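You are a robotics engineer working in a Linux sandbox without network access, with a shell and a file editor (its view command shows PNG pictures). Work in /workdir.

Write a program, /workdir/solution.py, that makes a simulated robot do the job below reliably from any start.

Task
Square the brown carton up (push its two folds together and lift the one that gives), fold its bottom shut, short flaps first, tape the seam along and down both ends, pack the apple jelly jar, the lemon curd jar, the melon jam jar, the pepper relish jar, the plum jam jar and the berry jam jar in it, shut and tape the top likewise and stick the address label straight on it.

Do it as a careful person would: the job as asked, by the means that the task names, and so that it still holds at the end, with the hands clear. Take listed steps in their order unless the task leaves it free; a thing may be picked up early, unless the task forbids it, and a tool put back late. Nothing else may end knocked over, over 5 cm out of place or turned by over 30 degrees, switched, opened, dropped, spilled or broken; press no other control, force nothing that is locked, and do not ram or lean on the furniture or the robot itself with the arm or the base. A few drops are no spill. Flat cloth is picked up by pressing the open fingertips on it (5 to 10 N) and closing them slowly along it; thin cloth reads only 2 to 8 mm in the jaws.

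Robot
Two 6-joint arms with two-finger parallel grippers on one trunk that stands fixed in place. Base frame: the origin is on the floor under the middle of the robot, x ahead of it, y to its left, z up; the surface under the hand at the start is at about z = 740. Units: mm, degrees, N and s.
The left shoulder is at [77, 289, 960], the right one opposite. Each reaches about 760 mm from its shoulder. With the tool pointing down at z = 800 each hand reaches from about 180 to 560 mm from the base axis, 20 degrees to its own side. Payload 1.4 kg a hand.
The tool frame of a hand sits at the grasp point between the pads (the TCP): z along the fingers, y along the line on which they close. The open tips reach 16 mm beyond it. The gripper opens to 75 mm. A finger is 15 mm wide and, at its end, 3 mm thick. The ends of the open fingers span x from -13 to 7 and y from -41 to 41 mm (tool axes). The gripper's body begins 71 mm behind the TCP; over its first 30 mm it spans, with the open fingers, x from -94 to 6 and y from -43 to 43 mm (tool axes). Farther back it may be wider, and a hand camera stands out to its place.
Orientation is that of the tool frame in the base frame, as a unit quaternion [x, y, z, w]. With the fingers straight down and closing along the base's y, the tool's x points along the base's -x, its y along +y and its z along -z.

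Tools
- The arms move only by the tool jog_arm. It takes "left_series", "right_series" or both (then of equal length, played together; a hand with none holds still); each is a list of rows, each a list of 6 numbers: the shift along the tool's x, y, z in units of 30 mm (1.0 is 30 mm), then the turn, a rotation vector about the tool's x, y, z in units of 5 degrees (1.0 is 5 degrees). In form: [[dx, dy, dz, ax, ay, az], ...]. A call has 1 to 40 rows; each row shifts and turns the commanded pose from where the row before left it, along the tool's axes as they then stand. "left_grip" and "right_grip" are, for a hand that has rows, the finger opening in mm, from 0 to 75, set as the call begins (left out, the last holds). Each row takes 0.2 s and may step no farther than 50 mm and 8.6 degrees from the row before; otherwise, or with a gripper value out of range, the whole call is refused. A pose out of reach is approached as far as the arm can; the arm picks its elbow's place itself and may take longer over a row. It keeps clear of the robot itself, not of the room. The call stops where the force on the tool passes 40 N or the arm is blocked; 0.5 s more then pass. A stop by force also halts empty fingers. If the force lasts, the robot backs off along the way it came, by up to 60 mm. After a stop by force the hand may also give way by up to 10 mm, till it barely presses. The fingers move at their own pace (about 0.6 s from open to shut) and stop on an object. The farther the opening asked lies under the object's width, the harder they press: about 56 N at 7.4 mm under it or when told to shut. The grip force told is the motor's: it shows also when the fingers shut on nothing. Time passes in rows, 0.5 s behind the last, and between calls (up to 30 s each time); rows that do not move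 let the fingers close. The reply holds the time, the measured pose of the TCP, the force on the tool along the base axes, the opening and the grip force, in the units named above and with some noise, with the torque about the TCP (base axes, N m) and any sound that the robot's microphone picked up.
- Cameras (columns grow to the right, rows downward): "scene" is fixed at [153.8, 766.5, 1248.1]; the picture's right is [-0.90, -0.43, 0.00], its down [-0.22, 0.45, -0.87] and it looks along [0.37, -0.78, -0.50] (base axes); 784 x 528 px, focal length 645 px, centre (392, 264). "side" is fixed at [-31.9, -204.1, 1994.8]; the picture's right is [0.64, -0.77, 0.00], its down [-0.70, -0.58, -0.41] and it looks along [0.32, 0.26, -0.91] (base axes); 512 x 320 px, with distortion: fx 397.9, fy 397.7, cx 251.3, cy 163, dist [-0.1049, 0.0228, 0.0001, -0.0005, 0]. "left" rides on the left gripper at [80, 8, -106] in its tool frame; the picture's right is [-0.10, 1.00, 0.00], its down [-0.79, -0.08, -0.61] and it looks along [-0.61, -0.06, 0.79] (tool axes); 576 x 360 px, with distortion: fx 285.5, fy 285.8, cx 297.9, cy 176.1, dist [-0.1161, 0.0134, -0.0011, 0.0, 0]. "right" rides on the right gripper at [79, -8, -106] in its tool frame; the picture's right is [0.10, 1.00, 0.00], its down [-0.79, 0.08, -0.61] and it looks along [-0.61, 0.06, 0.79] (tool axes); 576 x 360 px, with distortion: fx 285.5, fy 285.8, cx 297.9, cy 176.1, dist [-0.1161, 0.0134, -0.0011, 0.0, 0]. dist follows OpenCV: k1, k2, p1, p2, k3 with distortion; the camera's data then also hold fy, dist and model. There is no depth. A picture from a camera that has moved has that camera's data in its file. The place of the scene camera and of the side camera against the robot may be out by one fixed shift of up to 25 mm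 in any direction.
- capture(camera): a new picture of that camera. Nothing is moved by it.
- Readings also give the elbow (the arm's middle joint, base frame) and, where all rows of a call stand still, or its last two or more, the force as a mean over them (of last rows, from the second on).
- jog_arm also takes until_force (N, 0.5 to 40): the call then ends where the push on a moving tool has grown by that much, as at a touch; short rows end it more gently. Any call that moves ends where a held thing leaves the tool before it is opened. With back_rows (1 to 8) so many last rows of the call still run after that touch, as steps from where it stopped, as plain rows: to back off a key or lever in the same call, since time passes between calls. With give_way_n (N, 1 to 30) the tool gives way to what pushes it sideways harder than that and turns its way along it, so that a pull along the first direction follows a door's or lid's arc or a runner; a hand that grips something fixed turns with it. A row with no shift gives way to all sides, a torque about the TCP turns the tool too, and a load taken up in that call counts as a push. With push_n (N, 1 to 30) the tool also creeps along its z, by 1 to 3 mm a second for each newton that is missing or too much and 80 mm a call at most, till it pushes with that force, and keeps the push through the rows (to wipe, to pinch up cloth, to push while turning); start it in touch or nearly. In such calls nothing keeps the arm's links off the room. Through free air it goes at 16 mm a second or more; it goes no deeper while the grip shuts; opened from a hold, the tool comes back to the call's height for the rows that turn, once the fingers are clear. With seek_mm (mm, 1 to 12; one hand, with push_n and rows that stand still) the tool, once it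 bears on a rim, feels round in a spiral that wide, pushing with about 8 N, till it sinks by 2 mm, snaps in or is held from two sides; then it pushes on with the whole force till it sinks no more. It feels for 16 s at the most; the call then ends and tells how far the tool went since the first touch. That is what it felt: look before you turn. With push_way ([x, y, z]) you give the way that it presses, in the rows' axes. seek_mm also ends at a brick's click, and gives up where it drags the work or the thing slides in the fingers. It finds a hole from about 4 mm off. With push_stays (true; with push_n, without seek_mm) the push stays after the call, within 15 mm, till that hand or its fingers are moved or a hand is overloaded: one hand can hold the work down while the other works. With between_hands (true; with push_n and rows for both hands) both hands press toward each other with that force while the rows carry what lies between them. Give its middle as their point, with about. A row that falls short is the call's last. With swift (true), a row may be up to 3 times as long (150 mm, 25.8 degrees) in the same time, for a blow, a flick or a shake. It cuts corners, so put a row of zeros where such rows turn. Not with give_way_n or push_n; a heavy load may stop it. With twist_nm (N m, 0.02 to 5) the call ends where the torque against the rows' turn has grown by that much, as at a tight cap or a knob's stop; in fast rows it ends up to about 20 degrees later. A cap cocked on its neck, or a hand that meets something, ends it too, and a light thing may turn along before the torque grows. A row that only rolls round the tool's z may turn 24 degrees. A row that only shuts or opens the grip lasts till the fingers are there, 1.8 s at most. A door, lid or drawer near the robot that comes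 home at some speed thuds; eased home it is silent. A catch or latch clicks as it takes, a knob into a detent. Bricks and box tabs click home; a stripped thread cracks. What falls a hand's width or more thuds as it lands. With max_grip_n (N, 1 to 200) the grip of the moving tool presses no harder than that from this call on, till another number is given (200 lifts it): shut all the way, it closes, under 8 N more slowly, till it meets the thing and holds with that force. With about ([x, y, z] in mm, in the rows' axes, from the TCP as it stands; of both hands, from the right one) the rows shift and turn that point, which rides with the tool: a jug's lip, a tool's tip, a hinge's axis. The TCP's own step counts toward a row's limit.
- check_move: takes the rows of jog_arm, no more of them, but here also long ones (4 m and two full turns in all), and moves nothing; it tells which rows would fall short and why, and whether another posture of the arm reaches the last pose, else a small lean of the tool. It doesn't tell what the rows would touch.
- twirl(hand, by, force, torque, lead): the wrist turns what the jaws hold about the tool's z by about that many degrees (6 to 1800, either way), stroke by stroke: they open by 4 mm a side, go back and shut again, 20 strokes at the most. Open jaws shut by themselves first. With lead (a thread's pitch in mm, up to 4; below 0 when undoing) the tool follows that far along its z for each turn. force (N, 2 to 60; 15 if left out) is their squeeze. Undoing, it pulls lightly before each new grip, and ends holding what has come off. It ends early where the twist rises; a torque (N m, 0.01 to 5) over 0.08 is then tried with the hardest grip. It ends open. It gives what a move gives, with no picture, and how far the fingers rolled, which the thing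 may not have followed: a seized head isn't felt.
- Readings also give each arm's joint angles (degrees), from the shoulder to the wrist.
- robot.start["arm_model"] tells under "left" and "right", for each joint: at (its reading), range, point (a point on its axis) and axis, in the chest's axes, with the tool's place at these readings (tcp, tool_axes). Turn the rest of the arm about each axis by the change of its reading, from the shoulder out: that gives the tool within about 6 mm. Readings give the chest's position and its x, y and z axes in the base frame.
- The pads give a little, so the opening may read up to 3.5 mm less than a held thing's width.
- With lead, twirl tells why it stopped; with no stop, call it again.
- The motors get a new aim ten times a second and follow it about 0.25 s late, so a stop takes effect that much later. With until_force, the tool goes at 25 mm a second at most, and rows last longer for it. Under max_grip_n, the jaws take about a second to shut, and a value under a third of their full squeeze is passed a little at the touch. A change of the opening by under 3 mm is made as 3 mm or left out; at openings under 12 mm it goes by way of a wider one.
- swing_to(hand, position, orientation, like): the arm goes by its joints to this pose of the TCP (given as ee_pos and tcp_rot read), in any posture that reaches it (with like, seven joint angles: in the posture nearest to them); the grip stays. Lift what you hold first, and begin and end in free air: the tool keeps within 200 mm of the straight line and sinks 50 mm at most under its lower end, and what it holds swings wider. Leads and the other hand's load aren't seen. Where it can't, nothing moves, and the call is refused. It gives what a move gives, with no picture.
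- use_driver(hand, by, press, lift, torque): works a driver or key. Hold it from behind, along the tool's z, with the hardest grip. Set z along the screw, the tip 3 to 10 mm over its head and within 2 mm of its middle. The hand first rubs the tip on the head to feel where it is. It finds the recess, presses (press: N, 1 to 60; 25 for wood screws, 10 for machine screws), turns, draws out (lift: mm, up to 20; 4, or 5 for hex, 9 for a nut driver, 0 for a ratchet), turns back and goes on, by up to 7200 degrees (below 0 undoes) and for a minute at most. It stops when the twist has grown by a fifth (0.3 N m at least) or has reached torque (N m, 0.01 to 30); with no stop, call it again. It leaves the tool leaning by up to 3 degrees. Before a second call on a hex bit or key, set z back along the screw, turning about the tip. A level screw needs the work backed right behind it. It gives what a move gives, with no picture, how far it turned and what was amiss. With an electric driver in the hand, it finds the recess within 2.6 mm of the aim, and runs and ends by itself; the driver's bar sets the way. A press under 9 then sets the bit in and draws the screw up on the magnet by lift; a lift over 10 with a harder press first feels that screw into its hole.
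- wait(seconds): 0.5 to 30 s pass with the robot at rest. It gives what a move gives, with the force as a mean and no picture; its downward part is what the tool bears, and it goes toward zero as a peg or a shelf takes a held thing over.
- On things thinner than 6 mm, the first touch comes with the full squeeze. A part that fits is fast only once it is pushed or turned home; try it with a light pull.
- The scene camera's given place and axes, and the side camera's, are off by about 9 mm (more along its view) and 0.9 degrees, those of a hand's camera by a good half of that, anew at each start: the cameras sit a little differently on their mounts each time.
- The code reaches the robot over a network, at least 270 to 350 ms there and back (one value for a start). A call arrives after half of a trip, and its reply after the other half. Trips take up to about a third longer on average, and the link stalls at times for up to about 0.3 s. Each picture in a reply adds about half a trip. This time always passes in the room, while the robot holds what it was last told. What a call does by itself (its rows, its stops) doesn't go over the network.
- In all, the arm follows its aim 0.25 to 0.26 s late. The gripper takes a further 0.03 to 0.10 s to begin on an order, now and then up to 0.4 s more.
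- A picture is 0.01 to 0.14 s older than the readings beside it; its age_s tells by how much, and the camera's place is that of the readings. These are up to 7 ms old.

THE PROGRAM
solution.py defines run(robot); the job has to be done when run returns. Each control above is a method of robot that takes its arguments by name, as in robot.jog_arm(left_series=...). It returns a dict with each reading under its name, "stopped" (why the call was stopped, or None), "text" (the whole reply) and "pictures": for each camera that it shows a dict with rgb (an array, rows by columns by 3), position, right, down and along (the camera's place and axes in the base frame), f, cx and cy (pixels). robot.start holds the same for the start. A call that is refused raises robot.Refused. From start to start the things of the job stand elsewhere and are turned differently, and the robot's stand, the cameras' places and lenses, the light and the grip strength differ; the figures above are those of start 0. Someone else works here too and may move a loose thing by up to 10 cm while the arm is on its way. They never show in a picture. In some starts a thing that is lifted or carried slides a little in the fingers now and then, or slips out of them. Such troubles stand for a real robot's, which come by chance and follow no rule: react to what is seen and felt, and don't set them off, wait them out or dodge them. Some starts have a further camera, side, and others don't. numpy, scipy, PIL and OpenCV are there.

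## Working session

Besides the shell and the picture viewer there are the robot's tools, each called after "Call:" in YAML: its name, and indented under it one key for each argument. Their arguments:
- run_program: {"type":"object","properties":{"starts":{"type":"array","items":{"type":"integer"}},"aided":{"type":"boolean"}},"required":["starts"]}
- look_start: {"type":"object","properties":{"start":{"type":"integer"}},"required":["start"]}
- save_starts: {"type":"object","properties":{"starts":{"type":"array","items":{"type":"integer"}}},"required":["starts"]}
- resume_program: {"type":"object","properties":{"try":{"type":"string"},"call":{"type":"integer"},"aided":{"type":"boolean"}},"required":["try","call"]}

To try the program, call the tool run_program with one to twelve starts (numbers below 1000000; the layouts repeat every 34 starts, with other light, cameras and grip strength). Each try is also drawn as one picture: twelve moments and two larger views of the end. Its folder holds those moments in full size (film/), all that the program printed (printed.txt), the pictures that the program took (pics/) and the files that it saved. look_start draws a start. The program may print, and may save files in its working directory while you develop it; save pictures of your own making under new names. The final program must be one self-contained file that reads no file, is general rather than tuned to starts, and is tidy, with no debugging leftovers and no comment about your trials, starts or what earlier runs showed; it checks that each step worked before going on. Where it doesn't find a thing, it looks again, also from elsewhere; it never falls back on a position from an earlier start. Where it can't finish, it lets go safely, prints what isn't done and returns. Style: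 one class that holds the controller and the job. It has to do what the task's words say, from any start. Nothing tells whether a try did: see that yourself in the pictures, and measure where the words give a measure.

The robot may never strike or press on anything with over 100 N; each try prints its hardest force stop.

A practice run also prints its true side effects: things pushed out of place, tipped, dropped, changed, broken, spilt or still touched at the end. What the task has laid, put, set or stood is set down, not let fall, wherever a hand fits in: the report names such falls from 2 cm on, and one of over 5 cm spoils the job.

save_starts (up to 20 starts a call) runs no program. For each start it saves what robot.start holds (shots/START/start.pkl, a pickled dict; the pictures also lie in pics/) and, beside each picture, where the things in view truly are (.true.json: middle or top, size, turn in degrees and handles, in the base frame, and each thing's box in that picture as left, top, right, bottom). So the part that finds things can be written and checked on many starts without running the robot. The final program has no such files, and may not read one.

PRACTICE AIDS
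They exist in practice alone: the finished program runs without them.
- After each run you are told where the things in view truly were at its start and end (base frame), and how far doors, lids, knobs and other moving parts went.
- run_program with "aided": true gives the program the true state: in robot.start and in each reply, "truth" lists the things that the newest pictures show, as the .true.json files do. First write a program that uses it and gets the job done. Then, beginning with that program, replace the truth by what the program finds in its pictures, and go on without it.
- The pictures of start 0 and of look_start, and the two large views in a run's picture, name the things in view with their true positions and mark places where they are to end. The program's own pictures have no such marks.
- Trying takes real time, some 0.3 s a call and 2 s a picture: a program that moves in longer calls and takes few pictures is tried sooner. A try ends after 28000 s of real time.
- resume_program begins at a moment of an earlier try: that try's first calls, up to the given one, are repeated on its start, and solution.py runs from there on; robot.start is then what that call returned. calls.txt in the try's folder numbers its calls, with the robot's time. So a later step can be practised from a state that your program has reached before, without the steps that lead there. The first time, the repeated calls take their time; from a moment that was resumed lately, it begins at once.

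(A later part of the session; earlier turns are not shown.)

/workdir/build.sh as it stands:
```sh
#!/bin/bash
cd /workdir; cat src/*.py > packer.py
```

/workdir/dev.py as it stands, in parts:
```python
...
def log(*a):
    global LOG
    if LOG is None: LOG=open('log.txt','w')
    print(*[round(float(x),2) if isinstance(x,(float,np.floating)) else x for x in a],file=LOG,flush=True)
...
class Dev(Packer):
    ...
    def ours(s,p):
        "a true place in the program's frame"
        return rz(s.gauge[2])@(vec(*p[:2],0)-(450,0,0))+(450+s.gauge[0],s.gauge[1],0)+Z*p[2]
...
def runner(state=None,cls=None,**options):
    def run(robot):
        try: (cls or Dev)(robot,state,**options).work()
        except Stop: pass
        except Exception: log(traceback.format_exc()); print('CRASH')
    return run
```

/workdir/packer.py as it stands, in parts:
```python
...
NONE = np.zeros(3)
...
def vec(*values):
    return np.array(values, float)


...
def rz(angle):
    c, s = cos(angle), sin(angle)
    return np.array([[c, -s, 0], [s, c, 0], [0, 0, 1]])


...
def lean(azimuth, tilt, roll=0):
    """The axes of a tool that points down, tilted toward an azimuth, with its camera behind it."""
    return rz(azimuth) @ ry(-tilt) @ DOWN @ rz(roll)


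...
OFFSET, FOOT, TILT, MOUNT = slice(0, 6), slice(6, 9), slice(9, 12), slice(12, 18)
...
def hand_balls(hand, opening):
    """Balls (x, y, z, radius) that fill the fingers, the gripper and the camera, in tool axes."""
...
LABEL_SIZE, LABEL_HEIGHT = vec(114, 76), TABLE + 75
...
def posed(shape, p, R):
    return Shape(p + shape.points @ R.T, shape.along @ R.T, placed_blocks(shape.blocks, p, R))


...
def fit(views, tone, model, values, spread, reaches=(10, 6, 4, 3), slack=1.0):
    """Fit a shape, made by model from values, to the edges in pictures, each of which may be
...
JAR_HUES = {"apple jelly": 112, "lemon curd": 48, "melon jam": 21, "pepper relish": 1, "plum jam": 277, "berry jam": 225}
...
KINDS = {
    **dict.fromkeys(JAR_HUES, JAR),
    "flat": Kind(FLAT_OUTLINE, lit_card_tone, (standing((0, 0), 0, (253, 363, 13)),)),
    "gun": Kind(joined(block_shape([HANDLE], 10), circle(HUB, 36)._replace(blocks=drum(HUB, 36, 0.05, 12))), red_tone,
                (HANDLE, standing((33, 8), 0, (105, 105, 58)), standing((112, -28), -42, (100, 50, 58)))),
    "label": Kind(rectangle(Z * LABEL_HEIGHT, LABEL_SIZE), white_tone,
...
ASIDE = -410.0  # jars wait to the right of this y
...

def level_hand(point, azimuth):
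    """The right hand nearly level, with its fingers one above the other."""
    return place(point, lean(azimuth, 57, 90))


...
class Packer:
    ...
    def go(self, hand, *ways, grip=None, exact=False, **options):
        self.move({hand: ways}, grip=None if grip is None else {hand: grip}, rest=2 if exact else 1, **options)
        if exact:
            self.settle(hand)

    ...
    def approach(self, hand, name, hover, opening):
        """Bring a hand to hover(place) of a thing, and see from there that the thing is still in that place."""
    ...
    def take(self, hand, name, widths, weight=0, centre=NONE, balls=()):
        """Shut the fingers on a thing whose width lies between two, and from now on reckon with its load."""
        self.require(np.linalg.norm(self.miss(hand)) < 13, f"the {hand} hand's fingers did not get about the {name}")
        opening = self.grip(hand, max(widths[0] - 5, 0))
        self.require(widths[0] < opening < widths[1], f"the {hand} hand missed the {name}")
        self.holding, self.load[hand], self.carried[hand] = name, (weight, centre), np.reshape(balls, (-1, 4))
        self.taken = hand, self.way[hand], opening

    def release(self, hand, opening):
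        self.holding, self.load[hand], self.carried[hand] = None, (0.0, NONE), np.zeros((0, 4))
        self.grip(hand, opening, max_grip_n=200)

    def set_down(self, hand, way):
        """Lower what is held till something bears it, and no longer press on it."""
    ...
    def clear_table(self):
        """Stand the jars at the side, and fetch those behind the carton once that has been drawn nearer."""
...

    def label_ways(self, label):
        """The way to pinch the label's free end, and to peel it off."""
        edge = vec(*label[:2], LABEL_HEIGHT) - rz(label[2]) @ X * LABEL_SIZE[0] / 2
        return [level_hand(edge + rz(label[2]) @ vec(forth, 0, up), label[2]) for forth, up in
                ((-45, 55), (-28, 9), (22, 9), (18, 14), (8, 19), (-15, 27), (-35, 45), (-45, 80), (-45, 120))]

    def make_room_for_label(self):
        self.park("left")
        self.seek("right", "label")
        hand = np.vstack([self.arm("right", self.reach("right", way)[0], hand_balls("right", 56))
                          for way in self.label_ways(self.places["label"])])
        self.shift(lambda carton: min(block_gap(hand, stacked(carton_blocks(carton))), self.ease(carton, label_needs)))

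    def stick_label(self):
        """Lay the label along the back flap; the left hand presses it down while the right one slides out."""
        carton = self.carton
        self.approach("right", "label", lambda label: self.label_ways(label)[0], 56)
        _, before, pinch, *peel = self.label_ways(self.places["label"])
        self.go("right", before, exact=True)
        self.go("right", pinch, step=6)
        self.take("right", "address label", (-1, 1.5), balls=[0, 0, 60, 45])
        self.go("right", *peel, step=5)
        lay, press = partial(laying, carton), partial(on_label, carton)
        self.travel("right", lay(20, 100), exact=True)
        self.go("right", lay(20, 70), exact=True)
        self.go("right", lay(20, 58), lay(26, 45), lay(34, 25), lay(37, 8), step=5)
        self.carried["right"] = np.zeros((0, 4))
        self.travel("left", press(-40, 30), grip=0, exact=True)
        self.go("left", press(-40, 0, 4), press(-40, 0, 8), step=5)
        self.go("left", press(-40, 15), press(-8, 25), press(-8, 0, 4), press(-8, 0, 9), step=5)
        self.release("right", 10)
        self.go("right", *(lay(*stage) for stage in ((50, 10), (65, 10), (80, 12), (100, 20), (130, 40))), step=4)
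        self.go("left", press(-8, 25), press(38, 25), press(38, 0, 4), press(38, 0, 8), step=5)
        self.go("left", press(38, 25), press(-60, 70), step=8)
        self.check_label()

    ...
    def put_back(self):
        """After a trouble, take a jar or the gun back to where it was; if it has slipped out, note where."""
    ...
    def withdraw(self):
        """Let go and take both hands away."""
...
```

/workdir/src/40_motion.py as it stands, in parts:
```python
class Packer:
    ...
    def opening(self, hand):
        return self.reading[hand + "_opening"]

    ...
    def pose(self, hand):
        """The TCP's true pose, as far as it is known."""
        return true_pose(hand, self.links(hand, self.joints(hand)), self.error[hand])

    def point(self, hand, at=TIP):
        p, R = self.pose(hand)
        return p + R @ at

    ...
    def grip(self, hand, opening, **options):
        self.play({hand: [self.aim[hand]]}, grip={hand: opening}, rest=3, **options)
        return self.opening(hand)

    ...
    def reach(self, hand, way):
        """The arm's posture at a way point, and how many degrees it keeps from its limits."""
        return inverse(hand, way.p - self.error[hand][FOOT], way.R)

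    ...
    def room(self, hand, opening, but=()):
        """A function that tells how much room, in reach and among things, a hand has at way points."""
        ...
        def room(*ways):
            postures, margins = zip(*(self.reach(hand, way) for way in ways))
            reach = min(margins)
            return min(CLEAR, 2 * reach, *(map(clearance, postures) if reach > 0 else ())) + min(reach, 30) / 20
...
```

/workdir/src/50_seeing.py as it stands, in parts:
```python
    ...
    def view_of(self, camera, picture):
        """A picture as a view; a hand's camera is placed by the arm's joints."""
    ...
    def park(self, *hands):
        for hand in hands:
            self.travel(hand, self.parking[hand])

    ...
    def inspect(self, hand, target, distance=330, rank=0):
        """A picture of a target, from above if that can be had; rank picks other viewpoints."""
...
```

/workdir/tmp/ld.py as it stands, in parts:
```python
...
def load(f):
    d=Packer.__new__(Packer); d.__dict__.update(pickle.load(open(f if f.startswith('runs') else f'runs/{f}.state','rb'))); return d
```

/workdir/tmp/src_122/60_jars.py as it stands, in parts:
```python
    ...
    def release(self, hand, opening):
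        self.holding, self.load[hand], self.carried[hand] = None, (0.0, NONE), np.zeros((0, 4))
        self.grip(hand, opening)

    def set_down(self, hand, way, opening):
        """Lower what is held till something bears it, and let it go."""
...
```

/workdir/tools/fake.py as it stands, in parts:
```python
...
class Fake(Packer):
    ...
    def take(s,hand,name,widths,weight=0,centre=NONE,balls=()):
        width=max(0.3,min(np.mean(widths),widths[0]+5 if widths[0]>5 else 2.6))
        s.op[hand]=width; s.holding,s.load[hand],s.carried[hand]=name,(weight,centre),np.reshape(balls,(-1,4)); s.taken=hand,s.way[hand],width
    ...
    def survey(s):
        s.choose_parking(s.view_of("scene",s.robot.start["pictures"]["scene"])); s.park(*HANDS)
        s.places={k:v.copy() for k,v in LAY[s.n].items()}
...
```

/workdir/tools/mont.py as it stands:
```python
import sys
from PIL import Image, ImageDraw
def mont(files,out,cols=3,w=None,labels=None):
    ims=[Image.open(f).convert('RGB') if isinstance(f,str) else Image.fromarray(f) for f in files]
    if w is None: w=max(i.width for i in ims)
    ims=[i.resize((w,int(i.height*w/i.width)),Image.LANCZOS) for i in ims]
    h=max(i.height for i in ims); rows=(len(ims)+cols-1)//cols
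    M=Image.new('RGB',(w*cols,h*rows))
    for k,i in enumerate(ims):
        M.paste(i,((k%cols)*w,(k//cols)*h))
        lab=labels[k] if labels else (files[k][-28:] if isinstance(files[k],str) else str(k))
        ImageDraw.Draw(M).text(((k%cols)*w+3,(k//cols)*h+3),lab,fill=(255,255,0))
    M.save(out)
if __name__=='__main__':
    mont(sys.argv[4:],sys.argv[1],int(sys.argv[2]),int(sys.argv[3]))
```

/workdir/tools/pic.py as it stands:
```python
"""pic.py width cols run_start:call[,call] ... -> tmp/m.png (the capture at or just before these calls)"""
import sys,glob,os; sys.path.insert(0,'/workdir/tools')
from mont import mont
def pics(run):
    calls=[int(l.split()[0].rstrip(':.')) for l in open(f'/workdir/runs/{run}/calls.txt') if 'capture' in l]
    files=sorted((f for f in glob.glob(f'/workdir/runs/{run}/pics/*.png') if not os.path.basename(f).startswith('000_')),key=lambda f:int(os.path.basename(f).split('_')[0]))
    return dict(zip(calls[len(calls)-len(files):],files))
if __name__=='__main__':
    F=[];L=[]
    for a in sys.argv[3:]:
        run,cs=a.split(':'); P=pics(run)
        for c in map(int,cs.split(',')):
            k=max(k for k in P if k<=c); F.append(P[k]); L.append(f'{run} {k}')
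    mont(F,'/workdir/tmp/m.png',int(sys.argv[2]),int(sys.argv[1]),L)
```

View /workdir/tmp/m.png

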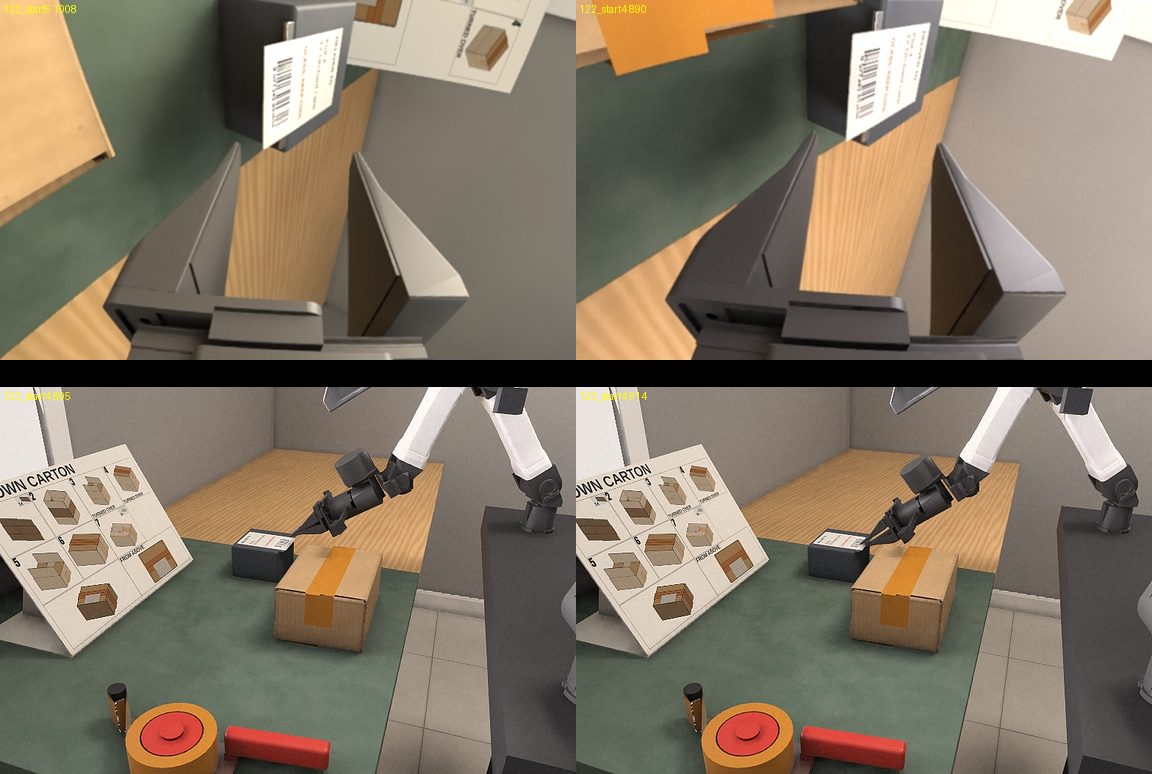

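```bash
cd /workdir; cat tmp/ld.py; cat runs/122_start4/pics/941_right.json | head -c 900; echo; grep -n "^def fit" -A32 src/36_vision.py; grep -n "^def rectified" -A14 src/36_vision.py; grep -n "^def camera_pose" -A5 src/*.py
```

```text
import sys,pickle,glob; sys.path.insert(0,'/workdir')
from packer import *
np.set_printoptions(precision=0,suppress=True,linewidth=200)
def load(f):
    d=Packer.__new__(Packer); d.__dict__.update(pickle.load(open(f if f.startswith('runs') else f'runs/{f}.state','rb'))); return d
{"position": [397.7, -35.5, 929.2], "right": [0.5417, 0.0866, 0.8361], "down": [-0.4844, -0.7807, 0.3947], "along": [0.687, -0.6188, -0.381], "f": 285.5, "cx": 297.9, "cy": 176.1, "fy": 285.8, "dist": [-0.1161, 0.0134, -0.0011, 0.0, 0], "model": "radial", "age_s": 0.037}
233:def fit(views, tone, model, values, spread, reaches=(10, 6, 4, 3), slack=1.0):
234-    """Fit a shape, made by model from values, to the edges in pictures, each of which may be
235-    `slack` pixels out. Gives the values and the share of the outline that was found."""
236-    count = len(values)
237-    mean = values = np.r_[values, np.zeros(2 * len(views))]
238-    spread = np.r_[spread, np.full(2 * len(views), slack)]
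239-    shape_for = lru_cache(32)(lambda *v: model(vec(*v)))
240-    for reach in reaches:
241-        shape, shifts = shape_for(*values[:count]), values[count:].reshape(-1, 2)
242-        edges = [snap(view._replace(centre=view.centre + shift), tone, shape, reach) for view, shift in zip(views, shifts)]
243-
244-        def misses(values):
245-            points = shape_for(*values[:count]).points
246-            return np.concatenate([misfit(view._replace(centre=view.centre + shift), points, found) / 2
247-                                   for view, shift, found in zip(views, values[count:].reshape(-1, 2), edges)])
248-        values = adjust(misses, values, mean, spread, max(reach / 10, 0.4), rounds=1)
249-    return values[:count], (np.abs(misses(values)) < 0.9).sum() / (sum(e[3] for e in edges) + 5)
20:def rectified(picture, gains):
21-    f, centre = float(picture["f"]), vec(picture["cx"], picture["cy"])
22-    rgb = np.clip(picture["rgb"] * np.where(picture["rgb"] > 248, 1, gains), 0, 255).round().astype(np.uint8, order="C")
23-    if picture.get("dist") is not None:
24-        lens, plain = (vec([f, 0, centre[0]], [0, fy, centre[1]], [0, 0, 1]) for fy in (picture.get("fy", f), f))
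25-        maps = cv2.initUndistortRectifyMap(lens, vec(*picture["dist"]), None, plain, rgb.shape[1::-1], cv2.CV_32FC1)
26-        rgb = cv2.remap(rgb, *maps, cv2.INTER_CUBIC, borderMode=cv2.BORDER_REPLICATE)
27-    return rgb, f, centre
28-
29-
30-def camera_pose(picture):
31-    axes = np.column_stack([picture[name] for name in ("right", "down", "along")])
32-    return vec(*picture["position"]), Rotation.from_matrix(axes).as_matrix()
33-
34-
src/36_vision.py:30:def camera_pose(picture):
src/36_vision.py-31-    axes = np.column_stack([picture[name] for name in ("right", "down", "along")])
src/36_vision.py-32-    return vec(*picture["position"]), Rotation.from_matrix(axes).as_matrix()
src/36_vision.py-33-
src/36_vision.py-34-
src/36_vision.py-35-def project(view, points):
```

```bash
cd /workdir; cat > tmp/lab2.py <<'E'
import sys,json; sys.path.insert(0,'/workdir/tmp'); sys.path.insert(0,'/workdir/tools')
from ld import *
from pic import pics
from PIL import Image
np.set_printoptions(precision=1)
for run,call,true in (('122_start4',890,(606,-119)),('122_start5',1008,(662,-61))):
    d=load(run+'/20'); f=pics(run)[call]; P=json.load(open(f[:-3]+'json')); P['rgb']=np.array(Image.open(f).convert('RGB'))
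    d.way['right']=d.way['right']; v=d.view_of('right',P); v=v._replace(arms=v.arms[:0])
    sh=KINDS['label'].shape; r=d.places['label']
    for zs in (0,6):
        val,share=fit([v],white_tone,lambda u:posed(sh,vec(u[0],u[1],u[3]),rz(u[2])),np.r_[r,0],(10,10,5,zs),(8,6,4,3),slack=0.3)
        print(run,r,val,share,'true',true,'gauge',d.gauge,'mount',d.error['right'][MOUNT])
E
python tmp/lab2.py
```

```text
122_start4 [ 602.6 -120.9    0.9] [ 600.6 -119.9    0.5    0. ] 0.8888888888888888 true (606, -119) gauge [ 0.3 -0.2 -0.3] mount [-8.2 -0.8  5.3  0.4  0.1 -0.7]
122_start4 [ 602.6 -120.9    0.9] [ 599.4 -119.6    0.5    1. ] 0.8888888888888888 true (606, -119) gauge [ 0.3 -0.2 -0.3] mount [-8.2 -0.8  5.3  0.4  0.1 -0.7]
122_start5 [659.  -65.   -3.8] [659.8 -65.1  -4.3   0. ] 0.8888888888888888 true (662, -61) gauge [-2.5  0.6 -0.4] mount [ 2.   1.8  5.5  0.1 -0.6  0.6]
122_start5 [659.  -65.   -3.8] [658.2 -64.5  -4.4   1.5] 0.8888888888888888 true (662, -61) gauge [-2.5  0.6 -0.4] mount [ 2.   1.8  5.5  0.1 -0.6  0.6]
```

```bash
cd /workdir; python - <<'E'
import sys; sys.path.insert(0,'tools'); from sub import *
sub('39','''def level_hand(point, azimuth):''','''def level_hand(point, azimuth, tilt=57):''','lean(azimuth, 57, 90)','lean(azimuth, tilt, 90)')
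cut('75','    def label_ways','    def make_room_for_label','''    def label_ways(self, label):
        """The way to pinch the label's free end, with the hand as level as the arm allows, and to peel it off."""
        edge = vec(*label[:2], LABEL_HEIGHT) - rz(label[2]) @ X * LABEL_SIZE[0] / 2
        for level in (19, 16, 13, 10, 7):
            ways = [level_hand(edge + rz(label[2]) @ vec(forth, 0, up), label[2], 58 + share * level) for forth, up, share in
                    ((-45, 55, 0.2), (-18, 5, 1), (15, 5, 1), (12, 10, 1), (2, 15, 0.9), (-20, 24, 0.6), (-40, 42, 0.3), (-50, 78, 0), (-50, 118, 0))]
            if min(self.reach("right", way)[1] for way in ways[1:4]) > 6:
                break
        return ways

''')
sub('75','hand_balls("right", 56)','hand_balls("right", 36)')
cut('75','    def stick_label','        lay, press','''    def peel_label(self):
        self.approach("right", "label", lambda label: self.label_ways(label)[0], 56)
        _, before, pinch, *peel = self.label_ways(self.places["label"])
        self.go("right", before, grip=36, exact=True)
        self.go("right", pinch, step=6, exact=True)
        self.grip("right", 0, max_grip_n=5)
        self.take("right", "address label", (-1, 1.5), balls=[0, 0, 60, 45])
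        self.go("right", *peel, step=5)

    def stick_label(self):
        """Lay the label along the back flap; the left hand presses it down while the right one slides out."""
        carton = self.carton
        self.peel_label()
''')
sub('60','opening = self.grip(hand, max(widths[0] - 5, 0))','opening = self.grip(hand, max(widths[0] - 5, 0), max_grip_n=200)','self.grip(hand, opening, max_grip_n=200)\n\n    def set_down','self.grip(hand, opening)\n\n    def set_down')
E
./build.sh; cat > tmp/lab3.py <<'E'
import sys,pickle; sys.path.insert(0,'/workdir'); sys.path.insert(0,'/workdir/tools')
from fake import *
for n in range(34):
    d=Fake(n); d.survey(); W=d.label_ways(d.places['label']); room=d.room('right',36,['label'])
    print(n,round(np.degrees(np.arccos(-W[2].R[2,2]))),[round(d.reach('right',w)[1]) for w in W],'room',round(room(*W[:5])))
E
python tmp/lab3.py
```

```text
0 68 [16, 12, 17, 18, 20, 18, 16, 15, 15] room 16
1 68 [20, 10, 17, 17, 19, 23, 20, 22, 24] room 14
2 74 [18, 9, 15, 16, 18, 21, 19, 17, 17] room 4
3 77 [19, 17, 23, 23, 23, 21, 19, 17, 17] room 10
4 74 [16, 11, 17, 17, 20, 19, 16, 14, 14] room 6
5 77 [10, 19, 20, 20, 19, 15, 11, 8, 8] room 1
6 77 [25, 9, 15, 15, 18, 26, 25, 25, 25] room 6
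7 71 [26, 9, 15, 16, 18, 25, 26, 28, 28] room 9
8 77 [16, 22, 23, 23, 22, 19, 16, 14, 14] room 0
9 77 [19, 24, 24, 24, 23, 22, 20, 18, 18] room 5
10 71 [30, 12, 18, 19, 21, 28, 30, 32, 33] room 11
11 71 [24, 7, 14, 14, 16, 24, 24, 26, 26] room 9
12 71 [24, 7, 14, 14, 16, 24, 24, 24, 24] room 9
13 77 [37, 14, 20, 20, 23, 32, 36, 38, 38] room 0
14 77 [35, 15, 21, 21, 24, 33, 34, 36, 36] room 0
15 77 [39, 17, 22, 22, 25, 34, 38, 41, 41] room 2
16 74 [21, 11, 17, 17, 20, 23, 21, 20, 20] room 4
17 77 [14, 18, 22, 22, 21, 18, 15, 12, 12] room 0
18 77 [16, 22, 23, 23, 22, 19, 17, 14, 14] room 2
19 77 [20, 13, 19, 19, 22, 22, 20, 19, 19] room 0
20 71 [28, 10, 17, 17, 19, 27, 28, 30, 33] room 11
21 74 [10, 7, 12, 12, 16, 14, 11, 8, 8] room 4
22 74 [18, 7, 13, 13, 16, 21, 19, 17, 17] room 4
23 77 [21, 9, 15, 15, 18, 23, 21, 20, 20] room 18
24 77 [17, 23, 23, 23, 23, 20, 18, 16, 16] room 4
25 74 [23, 12, 18, 18, 21, 24, 23, 22, 22] room 6
26 77 [6, 18, 19, 19, 17, 12, 8, 4, 4] room -1
27 77 [22, 9, 15, 15, 18, 24, 23, 22, 22] room -1
28 71 [23, 10, 17, 17, 19, 24, 23, 22, 22] room 17
29 77 [18, 13, 19, 19, 22, 21, 18, 16, 16] room 2
30 77 [20, 9, 15, 15, 18, 22, 21, 19, 19] room -1
31 74 [26, 12, 18, 18, 20, 26, 26, 26, 26] room 4
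32 68 [18, 13, 17, 18, 20, 19, 17, 20, 25] room 15
33 77 [2, 6, 10, 11, 15, 9, 4, -1, -1] room 0
```

```bash
cd /workdir; python - <<'E'
import sys; sys.path.insert(0,'tools'); from sub import *
sub('60','self.grip(hand, opening)\n\n    def set_down','self.grip(hand, opening, max_grip_n=200)\n\n    def set_down')
E
./build.sh; cat > solution.py <<'E'
import sys; sys.path.insert(0,'/workdir')
from dev import *
ST=[0,1,2,3,4,6,9,12,21,23,32,24]
class X(Dev):
    inject=NONE; left=2
    def jars_in_the_way(s):
        return [] if any(s.places[k][1]<ASIDE+25 for k in JAR_HUES) else super().jars_in_the_way()
    def label_ways(s,label):
        W=super().label_ways(label); return W[:1]+[w._replace(p=w.p+rz(label[2])@s.inject) for w in W[1:]]
    def lab(s,tag):
        s.robot.capture(camera='left'); t=s.robot.F.get('address label')
        p,R=s.pose('right')
        log('   L',tag,t and (s.ours(vec(*t['centre'])),t['size'],t['yaw'],t['tilt']),'tip',s.point('right'),'op',s.opening('right'),'F',s.reading['right_ft_force'])
    def play(s,*a,**k):
        super().play(*a,**k)
        if getattr(s,'on',0): s.lab('')
    def work(s):
        k=ST.index(int(os.getcwd().split('_start')[1]))
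        s.survey(); 
        try: s.clear_table()
        except s.Failed as e: log('clear',e); s.put_back(); s.withdraw()
        s.inject=vec((-6,0,6)[k%3],0,(-4,4)[k//3%2]); log('inject',s.inject)
        s.park('right','left')
        L=s.places['label']
        try: s.inspect('left',vec(L[0]-60,L[1]+130,830),300)
        except s.Failed: pass
        ap=s.approach
        def approach(*a): ap(*a); s.on=1; s.lab('start')
        s.approach=approach
        try: s.peel_label()
        except s.Failed as e: log('FAILED',e)
        s.robot.capture(camera='right'); s.robot.capture(camera='scene')
        t=s.robot.F.get('address label'); log('END',t, s.point('right'))
run=runner(cls=X,verbose=1,since=70,limit=900)
E
python -c "import solution"
```

```text
(no output)
```

Call:
run_program:
  starts: [0,1,2,3,4,6,9,12,21,23,32,24]
  aided: true

```text
start 0: the program ran to its end; ended at 329 s after 125 calls; force stops 0; side effects: parcel label is still touched; picture: runs/123_start0/film.png
truly, at the start (base frame, mm): brown carton middle [380.0, 230.0, 742.0], turned -90.0 degrees; apple jelly jar middle [265.0, -85.0, 761.0], turned -99.0 degrees; brown carton inside top [335.0, 230.0, 818.0], turned -90.0 degrees; lemon curd jar middle [234.0, -181.0, 761.0], turned -174.0 degrees; melon jam jar middle [347.0, -85.0, 761.0], turned -81.0 degrees; pepper relish jar middle [356.0, -225.0, 761.0], turned -9.0 degrees; plum jam jar middle [450.0, -66.0, 761.0], turned -143.0 degrees; berry jam jar middle [552.0, 11.0, 761.0], turned 52.0 degrees; address label middle [550.0, -160.0, 815.0], turned -90.0 degrees; brown carton back bottom flap middle [291.0, 80.0, 751.0], turned to 0.0 degrees (shut 90.0, open 0.0); brown carton back wall middle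 [380.0, 80.0, 751.0], turned to 178.0 degrees (shut 90.0, open 0.0); brown carton right bottom flap middle [295.0, 50.0, 744.0], turned to -0.0 degrees (shut 90.0, open 0.0); brown carton right wall middle [380.0, 50.0, 744.0], turned to 2.0 degrees (shut 90.0, open 0.0); brown carton front bottom flap middle [291.0, 230.0, 742.0], turned to 0.0 degrees (shut 90.0, open 0.0); brown carton back top flap middle [469.0, 80.0, 751.0], turned to 0.0 degrees (shut 90.0, open 0.0); brown carton left bottom flap middle [295.0, 260.0, 748.0], turned to 0.0 degrees (shut 90.0, open 0.0)
truly, at the end (base frame, mm): brown carton middle [380.0, 230.0, 742.0], turned -90.0 degrees; apple jelly jar middle [265.0, -85.0, 761.0], turned -99.0 degrees; brown carton inside top [335.0, 230.0, 818.0], turned -90.0 degrees; lemon curd jar middle [448.0, -410.0, 761.0], turned 105.0 degrees; melon jam jar middle [347.0, -85.0, 761.0], turned -81.0 degrees; pepper relish jar middle [356.0, -225.0, 761.0], turned -9.0 degrees; plum jam jar middle [450.0, -66.0, 761.0], turned -143.0 degrees; berry jam jar middle [552.0, 11.0, 761.0], turned 52.0 degrees; address label middle [469.0, -160.0, 897.0], turned -90.0 degrees; label feeder middle [576.0, -160.0, 777.0], turned -90.0 degrees; brown carton back top flap middle [469.0, 80.0, 751.0], turned to 0.0 degrees (shut 90.0, open 0.0); brown carton back wall middle [380.0, 80.0, 751.0], turned to 178.0 degrees (shut 90.0, open 0.0); brown carton front top flap middle [469.0, 230.0, 742.0], turned to 0.0 degrees (shut 90.0, open 0.0); brown carton back bottom flap middle [291.0, 80.0, 751.0], turned to 0.0 degrees (shut 90.0, open 0.0); brown carton left top flap middle [465.0, 260.0, 748.0], turned to 0.0 degrees (shut 90.0, open 0.0); carton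 leaflet middle [759.0, 160.0, 873.0], turned -90.0 degrees
truly, parts that move: brown carton back bottom flap turns from 90 (shut) to 0 (open) degrees: 0 at the start, 0 to 0 on the way, 0 at the end; brown carton back wall turns from 90 (shut) to 0 (open) degrees: 178 at the start, 178 to 178 on the way, 178 at the end; brown carton right bottom flap turns from 90 (shut) to 0 (open) degrees: -0 at the start, -0 to -0 on the way, -0 at the end; brown carton right wall turns from 90 (shut) to 0 (open) degrees: 2 at the start, 2 to 2 on the way, 2 at the end; brown carton front bottom flap turns from 90 (shut) to 0 (open) degrees: 0 at the start, 0 to 0 on the way, 0 at the end; brown carton back top flap turns from 90 (shut) to 0 (open) degrees: 0 at the start, 0 to 0 on the way, 0 at the end; brown carton left bottom flap turns from 90 (shut) to 0 (open) degrees: 0 at the start, 0 to 0 on the way, 0 at the end; brown carton right top flap turns from 90 (shut) to 0 (open) degrees: -0 at the start, -0 to -0 on the way, -0 at the end

start 1: the program ran to its end; ended at 298 s after 119 calls; force stops 0; side effects: parcel label is still touched; picture: runs/123_start1/film.png
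truly, at the start (base frame, mm): brown carton middle [318.0, 240.0, 742.0], turned -76.0 degrees; apple jelly jar middle [271.0, -78.0, 761.0], turned 135.0 degrees; brown carton inside top [275.0, 229.0, 818.0], turned -76.0 degrees; lemon curd jar middle [234.0, -165.0, 761.0], turned 95.0 degrees; melon jam jar middle [406.0, -80.0, 761.0], turned -168.0 degrees; pepper relish jar middle [310.0, -166.0, 761.0], turned -105.0 degrees; plum jam jar middle [559.0, 16.0, 761.0], turned 46.0 degrees; berry jam jar middle [439.0, -164.0, 761.0], turned 150.0 degrees; address label middle [557.0, -164.0, 815.0], turned -83.0 degrees; brown carton back wall middle [354.0, 95.0, 751.0], turned to 178.0 degrees (shut 90.0, open 0.0); brown carton back bottom flap middle [268.0, 73.0, 751.0], turned to 0.0 degrees (shut 90.0, open 0.0); brown carton right wall middle [362.0, 65.0, 744.0], turned to 2.0 degrees (shut 90.0, open 0.0); brown carton right bottom flap middle [279.0, 45.0, 744.0], turned to -0.0 degrees (shut 90.0, open 0.0); brown carton back top flap middle [441.0, 116.0, 751.0], turned to 0.0 degrees (shut 90.0, open 0.0); brown carton front bottom flap middle [232.0, 218.0, 742.0], turned to 0.0 degrees (shut 90.0, open 0.0); brown carton left wall middle [311.0, 269.0, 748.0], turned to 2.0 degrees (shut 90.0, open 0.0)
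truly, at the end (base frame, mm): brown carton middle [318.0, 240.0, 742.0], turned -76.0 degrees; apple jelly jar middle [271.0, -78.0, 761.0], turned 135.0 degrees; brown carton inside top [275.0, 229.0, 818.0], turned -76.0 degrees; lemon curd jar middle [446.0, -409.0, 761.0], turned -7.0 degrees; melon jam jar middle [406.0, -80.0, 761.0], turned -168.0 degrees; pepper relish jar middle [310.0, -166.0, 761.0], turned -105.0 degrees; plum jam jar middle [559.0, 16.0, 761.0], turned 46.0 degrees; berry jam jar middle [439.0, -164.0, 761.0], turned 150.0 degrees; address label middle [478.0, -174.0, 900.0], turned -83.0 degrees; label feeder middle [582.0, -160.0, 777.0], turned -83.0 degrees; brown carton back top flap middle [441.0, 116.0, 751.0], turned to 0.0 degrees (shut 90.0, open 0.0); brown carton back wall middle [354.0, 95.0, 751.0], turned to 178.0 degrees (shut 90.0, open 0.0); carton leaflet middle [759.0, 190.0, 873.0], turned -88.0 degrees; brown carton back bottom flap middle [268.0, 73.0, 751.0], turned to 0.0 degrees (shut 90.0, open 0.0); brown carton front top flap middle [404.0, 262.0, 742.0], turned to 0.0 degrees (shut 90.0, open 0.0); brown carton left top flap middle [393.0, 290.0, 748.0], turned to 0.0 degrees (shut 90.0, open 0.0)
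truly, parts that move: brown carton back wall turns from 90 (shut) to 0 (open) degrees: 178 at the start, 178 to 178 on the way, 178 at the end; brown carton back bottom flap turns from 90 (shut) to 0 (open) degrees: 0 at the start, 0 to 0 on the way, 0 at the end; brown carton right wall turns from 90 (shut) to 0 (open) degrees: 2 at the start, 2 to 2 on the way, 2 at the end; brown carton right bottom flap turns from 90 (shut) to 0 (open) degrees: -0 at the start, -0 to -0 on the way, -0 at the end; brown carton back top flap turns from 90 (shut) to 0 (open) degrees: 0 at the start, 0 to 0 on the way, 0 at the end; brown carton front bottom flap turns from 90 (shut) to 0 (open) degrees: 0 at the start, 0 to 0 on the way, 0 at the end; brown carton left wall turns from 90 (shut) to 0 (open) degrees: 2 at the start, 2 to 2 on the way, 2 at the end; brown carton left top flap turns from 90 (shut) to 0 (open) degrees: 0 at the start, 0 to 0 on the way, 0 at the end

start 2: the program ran to its end; ended at 305 s after 120 calls; force stops 0; side effects: parcel label is still touched; picture: runs/123_start2/film.png
truly, at the start (base frame, mm): brown carton middle [463.0, 284.0, 742.0], turned -61.0 degrees; apple jelly jar middle [290.0, -42.0, 761.0], turned -61.0 degrees; brown carton inside top [424.0, 263.0, 818.0], turned -61.0 degrees; lemon curd jar middle [301.0, -149.0, 761.0], turned 42.0 degrees; melon jam jar middle [472.0, -33.0, 761.0], turned -143.0 degrees; pepper relish jar middle [400.0, -125.0, 761.0], turned -93.0 degrees; plum jam jar middle [585.0, 1.0, 761.0], turned -170.0 degrees; berry jam jar middle [480.0, -126.0, 761.0], turned 70.0 degrees; address label middle [600.0, -117.0, 815.0], turned -86.0 degrees; brown carton left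 bottom flap middle [374.0, 270.0, 748.0], turned to 0.0 degrees (shut 90.0, open 0.0); brown carton front bottom flap middle [386.0, 241.0, 742.0], turned to 0.0 degrees (shut 90.0, open 0.0); brown carton back bottom flap middle [458.0, 110.0, 751.0], turned to 0.0 degrees (shut 90.0, open 0.0); brown carton right bottom flap middle [476.0, 85.0, 744.0], turned to -0.0 degrees (shut 90.0, open 0.0); brown carton left wall middle [449.0, 310.0, 748.0], turned to 2.0 degrees (shut 90.0, open 0.0); brown carton back wall middle [536.0, 153.0, 751.0], turned to 178.0 degrees (shut 90.0, open 0.0); brown carton left top flap middle [523.0, 351.0, 748.0], turned to 0.0 degrees (shut 90.0, open 0.0)
truly, at the end (base frame, mm): brown carton middle [463.0, 284.0, 742.0], turned -61.0 degrees; apple jelly jar middle [290.0, -42.0, 761.0], turned -61.0 degrees; brown carton inside top [424.0, 263.0, 818.0], turned -61.0 degrees; lemon curd jar middle [449.0, -407.0, 761.0], turned -58.0 degrees; melon jam jar middle [472.0, -33.0, 761.0], turned -143.0 degrees; pepper relish jar middle [400.0, -125.0, 761.0], turned -93.0 degrees; plum jam jar middle [585.0, 1.0, 761.0], turned -170.0 degrees; berry jam jar middle [480.0, -126.0, 761.0], turned 70.0 degrees; address label middle [522.0, -121.0, 901.0], turned -85.0 degrees; label feeder middle [625.0, -115.0, 777.0], turned -86.0 degrees; brown carton back bottom flap middle [458.0, 110.0, 751.0], turned to 0.0 degrees (shut 90.0, open 0.0); brown carton back wall middle [536.0, 153.0, 751.0], turned to 178.0 degrees (shut 90.0, open 0.0); brown carton back top flap middle [613.0, 195.0, 751.0], turned to 0.0 degrees (shut 90.0, open 0.0); brown carton front bottom flap middle [386.0, 241.0, 742.0], turned to 0.0 degrees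 (shut 90.0, open 0.0); brown carton left bottom flap middle [374.0, 270.0, 748.0], turned to 0.0 degrees (shut 90.0, open 0.0); brown carton left wall middle [449.0, 310.0, 748.0], turned to 2.0 degrees (shut 90.0, open 0.0)
truly, parts that move: brown carton left bottom flap turns from 90 (shut) to 0 (open) degrees: 0 at the start, 0 to 0 on the way, 0 at the end; brown carton front bottom flap turns from 90 (shut) to 0 (open) degrees: 0 at the start, 0 to 0 on the way, 0 at the end; brown carton back bottom flap turns from 90 (shut) to 0 (open) degrees: 0 at the start, 0 to 0 on the way, 0 at the end; brown carton right bottom flap turns from 90 (shut) to 0 (open) degrees: -0 at the start, -0 to -0 on the way, -0 at the end; brown carton left wall turns from 90 (shut) to 0 (open) degrees: 2 at the start, 2 to 2 on the way, 2 at the end; brown carton back wall turns from 90 (shut) to 0 (open) degrees: 178 at the start, 178 to 178 on the way, 178 at the end; brown carton left top flap turns from 90 (shut) to 0 (open) degrees: 0 at the start, 0 to 0 on the way, 0 at the end; brown carton front top flap turns from 90 (shut) to 0 (open) degrees: 0 at the start, 0 to 0 on the way, 0 at the end

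start 3: the program ran to its end; ended at 296 s after 120 calls; force stops 0; side effects: parcel label is still touched; picture: runs/123_start3/film.png
truly, at the start (base frame, mm): brown carton middle [420.0, 238.0, 742.0], turned -7.0 degrees; apple jelly jar middle [576.0, -96.0, 761.0], turned -23.0 degrees; brown carton inside top [415.0, 194.0, 818.0], turned -7.0 degrees; lemon curd jar middle [354.0, -177.0, 761.0], turned 51.0 degrees; melon jam jar middle [554.0, 24.0, 761.0], turned 117.0 degrees; pepper relish jar middle [457.0, -72.0, 761.0], turned -170.0 degrees; plum jam jar middle [640.0, 19.0, 761.0], turned -88.0 degrees; berry jam jar middle [377.0, 37.0, 761.0], turned 74.0 degrees; address label middle [664.0, -91.0, 815.0], turned -86.0 degrees; brown carton left bottom flap middle [381.0, 157.0, 748.0], turned to 0.0 degrees (shut 90.0, open 0.0); brown carton front bottom flap middle [410.0, 150.0, 742.0], turned to 0.0 degrees (shut 90.0, open 0.0); brown carton left wall middle [391.0, 242.0, 748.0], turned to 2.0 degrees (shut 90.0, open 0.0); brown carton left top flap middle [400.0, 326.0, 748.0], turned to 0.0 degrees (shut 90.0, open 0.0); brown carton front top flap middle [431.0, 326.0, 742.0], turned to 0.0 degrees (shut 90.0, open 0.0); brown carton back bottom flap middle [559.0, 133.0, 751.0], turned to 0.0 degrees (shut 90.0, open 0.0); brown carton back wall middle [569.0, 221.0, 751.0], turned to 178.0 degrees (shut 90.0, open 0.0)
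truly, at the end (base frame, mm): brown carton middle [420.0, 238.0, 742.0], turned -7.0 degrees; apple jelly jar middle [576.0, -96.0, 761.0], turned -23.0 degrees; brown carton inside top [415.0, 194.0, 818.0], turned -7.0 degrees; lemon curd jar middle [341.0, -664.0, 761.0], turned 31.0 degrees; melon jam jar middle [554.0, 24.0, 761.0], turned 117.0 degrees; pepper relish jar middle [457.0, -72.0, 761.0], turned -170.0 degrees; plum jam jar middle [640.0, 19.0, 761.0], turned -88.0 degrees; berry jam jar middle [377.0, 37.0, 761.0], turned 74.0 degrees; address label middle [586.0, -102.0, 844.0], turned -86.0 degrees; label feeder middle [690.0, -89.0, 777.0], turned -86.0 degrees; brown carton back bottom flap middle [559.0, 133.0, 751.0], turned to 0.0 degrees (shut 90.0, open 0.0); brown carton front bottom flap middle [410.0, 150.0, 742.0], turned to 0.0 degrees (shut 90.0, open 0.0); brown carton left bottom flap middle [381.0, 157.0, 748.0], turned to 0.0 degrees (shut 90.0, open 0.0); brown carton back wall middle [569.0, 221.0, 751.0], turned to 178.0 degrees (shut 90.0, open 0.0); brown carton left wall middle [391.0, 242.0, 748.0], turned to 2.0 degrees (shut 90.0, open 0.0); brown carton back top flap middle [580.0, 309.0, 751.0], turned to 0.0 degrees (shut 90.0, open 0.0)
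truly, parts that move: brown carton left bottom flap turns from 90 (shut) to 0 (open) degrees: 0 at the start, 0 to 0 on the way, 0 at the end; brown carton front bottom flap turns from 90 (shut) to 0 (open) degrees: 0 at the start, 0 to 0 on the way, 0 at the end; brown carton left wall turns from 90 (shut) to 0 (open) degrees: 2 at the start, 2 to 2 on the way, 2 at the end; brown carton left top flap turns from 90 (shut) to 0 (open) degrees: 0 at the start, 0 to 0 on the way, 0 at the end; brown carton front top flap turns from 90 (shut) to 0 (open) degrees: 0 at the start, 0 to 0 on the way, 0 at the end; brown carton back bottom flap turns from 90 (shut) to 0 (open) degrees: 0 at the start, 0 to 0 on the way, 0 at the end; brown carton back wall turns from 90 (shut) to 0 (open) degrees: 178 at the start, 178 to 178 on the way, 178 at the end; brown carton back top flap turns from 90 (shut) to 0 (open) degrees: 0 at the start, 0 to 0 on the way, 0 at the end

start 4: the program ran to its end; ended at 290 s after 116 calls; force stops 0; side effects: parcel label is still touched; picture: runs/123_start4/film.png
truly, at the start (base frame, mm): brown carton middle [490.0, 201.0, 742.0], turned 23.0 degrees; apple jelly jar middle [350.0, -17.0, 761.0], turned -98.0 degrees; brown carton inside top [508.0, 160.0, 818.0], turned 23.0 degrees; lemon curd jar middle [350.0, -185.0, 761.0], turned 5.0 degrees; melon jam jar middle [446.0, -189.0, 761.0], turned -134.0 degrees; pepper relish jar middle [484.0, -24.0, 761.0], turned 65.0 degrees; plum jam jar middle [645.0, 47.0, 761.0], turned -66.0 degrees; berry jam jar middle [406.0, -108.0, 761.0], turned -96.0 degrees; address label middle [606.0, -119.0, 815.0], turned -89.0 degrees; brown carton left wall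 middle [463.0, 189.0, 748.0], turned to 2.0 degrees (shut 90.0, open 0.0); brown carton left bottom flap middle [495.0, 111.0, 748.0], turned to 0.0 degrees (shut 90.0, open 0.0); brown carton left top flap middle [430.0, 267.0, 748.0], turned to 0.0 degrees (shut 90.0, open 0.0); brown carton front bottom flap middle [525.0, 119.0, 742.0], turned to 0.0 degrees (shut 90.0, open 0.0); brown carton front top flap middle [456.0, 283.0, 742.0], turned to 0.0 degrees (shut 90.0, open 0.0); label feeder middle [632.0, -119.0, 777.0], turned -89.0 degrees
truly, at the end (base frame, mm): brown carton middle [490.0, 201.0, 742.0], turned 23.0 degrees; apple jelly jar middle [350.0, -17.0, 761.0], turned -98.0 degrees; brown carton inside top [508.0, 160.0, 818.0], turned 23.0 degrees; lemon curd jar middle [420.0, -579.0, 761.0], turned 5.0 degrees; melon jam jar middle [446.0, -189.0, 761.0], turned -134.0 degrees; pepper relish jar middle [484.0, -24.0, 761.0], turned 65.0 degrees; plum jam jar middle [645.0, 47.0, 761.0], turned -66.0 degrees; berry jam jar middle [406.0, -108.0, 761.0], turned -96.0 degrees; address label middle [524.0, -118.0, 901.0], turned -88.0 degrees; label feeder middle [632.0, -119.0, 777.0], turned -89.0 degrees; brown carton left bottom flap middle [495.0, 111.0, 748.0], turned to 0.0 degrees (shut 90.0, open 0.0); brown carton front bottom flap middle [525.0, 119.0, 742.0], turned to 0.0 degrees (shut 90.0, open 0.0); brown carton left wall middle [463.0, 189.0, 748.0], turned to 2.0 degrees (shut 90.0, open 0.0); brown carton back bottom flap middle [663.0, 177.0, 751.0], turned to 0.0 degrees (shut 90.0, open 0.0); brown carton left top flap middle [430.0, 267.0, 748.0], turned to 0.0 degrees (shut 90.0, open 0.0); brown carton front top flap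 middle [456.0, 283.0, 742.0], turned to 0.0 degrees (shut 90.0, open 0.0)
truly, parts that move: brown carton left wall turns from 90 (shut) to 0 (open) degrees: 2 at the start, 2 to 2 on the way, 2 at the end; brown carton left bottom flap turns from 90 (shut) to 0 (open) degrees: 0 at the start, 0 to 0 on the way, 0 at the end; brown carton left top flap turns from 90 (shut) to 0 (open) degrees: 0 at the start, 0 to 0 on the way, 0 at the end; brown carton front bottom flap turns from 90 (shut) to 0 (open) degrees: 0 at the start, 0 to 0 on the way, 0 at the end; brown carton front top flap turns from 90 (shut) to 0 (open) degrees: 0 at the start, 0 to 0 on the way, 0 at the end; brown carton back top flap turns from 90 (shut) to 0 (open) degrees: 0 at the start, 0 to 0 on the way, 0 at the end; brown carton back wall turns from 90 (shut) to 0 (open) degrees: 178 at the start, 178 to 178 on the way, 178 at the end; brown carton right top flap turns from 90 (shut) to 0 (open) degrees: -0 at the start, -0 to -0 on the way, -0 at the end

start 6: the program ran to its end; ended at 312 s after 123 calls; force stops 0; side effects: parcel label is still touched; picture: runs/123_start6/film.png
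truly, at the start (base frame, mm): brown carton middle [516.0, 95.0, 742.0], turned 179.0 degrees; apple jelly jar middle [354.0, -93.0, 761.0], turned 80.0 degrees; brown carton inside top [517.0, 140.0, 818.0], turned 179.0 degrees; lemon curd jar middle [352.0, -270.0, 761.0], turned 134.0 degrees; melon jam jar middle [500.0, -171.0, 761.0], turned -93.0 degrees; pepper relish jar middle [456.0, -274.0, 761.0], turned 7.0 degrees; plum jam jar middle [578.0, -195.0, 761.0], turned -97.0 degrees; berry jam jar middle [712.0, -138.0, 761.0], turned 117.0 degrees; address label middle [662.0, -253.0, 815.0], turned -93.0 degrees; brown carton right top flap middle [334.0, 15.0, 744.0], turned to -0.0 degrees (shut 90.0, open 0.0); brown carton right wall middle [336.0, 100.0, 744.0], turned to 2.0 degrees (shut 90.0, open 0.0); brown carton back top flap middle [364.0, 10.0, 751.0], turned to 0.0 degrees (shut 90.0, open 0.0); brown carton back wall middle [366.0, 99.0, 751.0], turned to 178.0 degrees (shut 90.0, open 0.0); brown carton right bottom flap middle [338.0, 184.0, 744.0], turned to -0.0 degrees (shut 90.0, open 0.0); brown carton back bottom flap middle [369.0, 188.0, 751.0], turned to 0.0 degrees (shut 90.0, open 0.0); brown carton front top flap middle [514.0, 6.0, 742.0], turned to 0.0 degrees (shut 90.0, open 0.0)
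truly, at the end (base frame, mm): brown carton middle [516.0, 95.0, 742.0], turned 179.0 degrees; apple jelly jar middle [354.0, -93.0, 761.0], turned 80.0 degrees; brown carton inside top [517.0, 140.0, 818.0], turned 179.0 degrees; lemon curd jar middle [425.0, -578.0, 761.0], turned 123.0 degrees; melon jam jar middle [500.0, -171.0, 761.0], turned -93.0 degrees; pepper relish jar middle [456.0, -274.0, 761.0], turned 7.0 degrees; plum jam jar middle [578.0, -195.0, 761.0], turned -97.0 degrees; berry jam jar middle [712.0, -138.0, 761.0], turned 117.0 degrees; address label middle [584.0, -251.0, 904.0], turned -93.0 degrees; label feeder middle [688.0, -254.0, 777.0], turned -93.0 degrees; brown carton left top flap middle [544.0, 9.0, 748.0], turned to 0.0 degrees (shut 90.0, open 0.0); brown carton front top flap middle [514.0, 6.0, 742.0], turned to 0.0 degrees (shut 90.0, open 0.0); brown carton left wall middle [546.0, 94.0, 748.0], turned to 2.0 degrees (shut 90.0, open 0.0); brown carton back top flap middle [364.0, 10.0, 751.0], turned to 0.0 degrees (shut 90.0, open 0.0); brown carton back wall middle [366.0, 99.0, 751.0], turned to 178.0 degrees (shut 90.0, open 0.0); brown carton left bottom flap middle [548.0, 179.0, 748.0], turned to 0.0 degrees (shut 90.0, open 0.0)
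truly, parts that move: brown carton right top flap turns from 90 (shut) to 0 (open) degrees: -0 at the start, -0 to -0 on the way, -0 at the end; brown carton right wall turns from 90 (shut) to 0 (open) degrees: 2 at the start, 2 to 2 on the way, 2 at the end; brown carton back top flap turns from 90 (shut) to 0 (open) degrees: 0 at the start, 0 to 0 on the way, 0 at the end; brown carton back wall turns from 90 (shut) to 0 (open) degrees: 178 at the start, 178 to 178 on the way, 178 at the end; brown carton right bottom flap turns from 90 (shut) to 0 (open) degrees: -0 at the start, -0 to -0 on the way, -0 at the end; brown carton back bottom flap turns from 90 (shut) to 0 (open) degrees: 0 at the start, 0 to 0 on the way, 0 at the end; brown carton front top flap turns from 90 (shut) to 0 (open) degrees: 0 at the start, 0 to 0 on the way, 0 at the end; brown carton front bottom flap turns from 90 (shut) to 0 (open) degrees: 0 at the start, 0 to 0 on the way, 0 at the end

start 9: the program ran to its end; ended at 300 s after 117 calls; force stops 0; side effects: parcel label is still touched; picture: runs/123_start9/film.png
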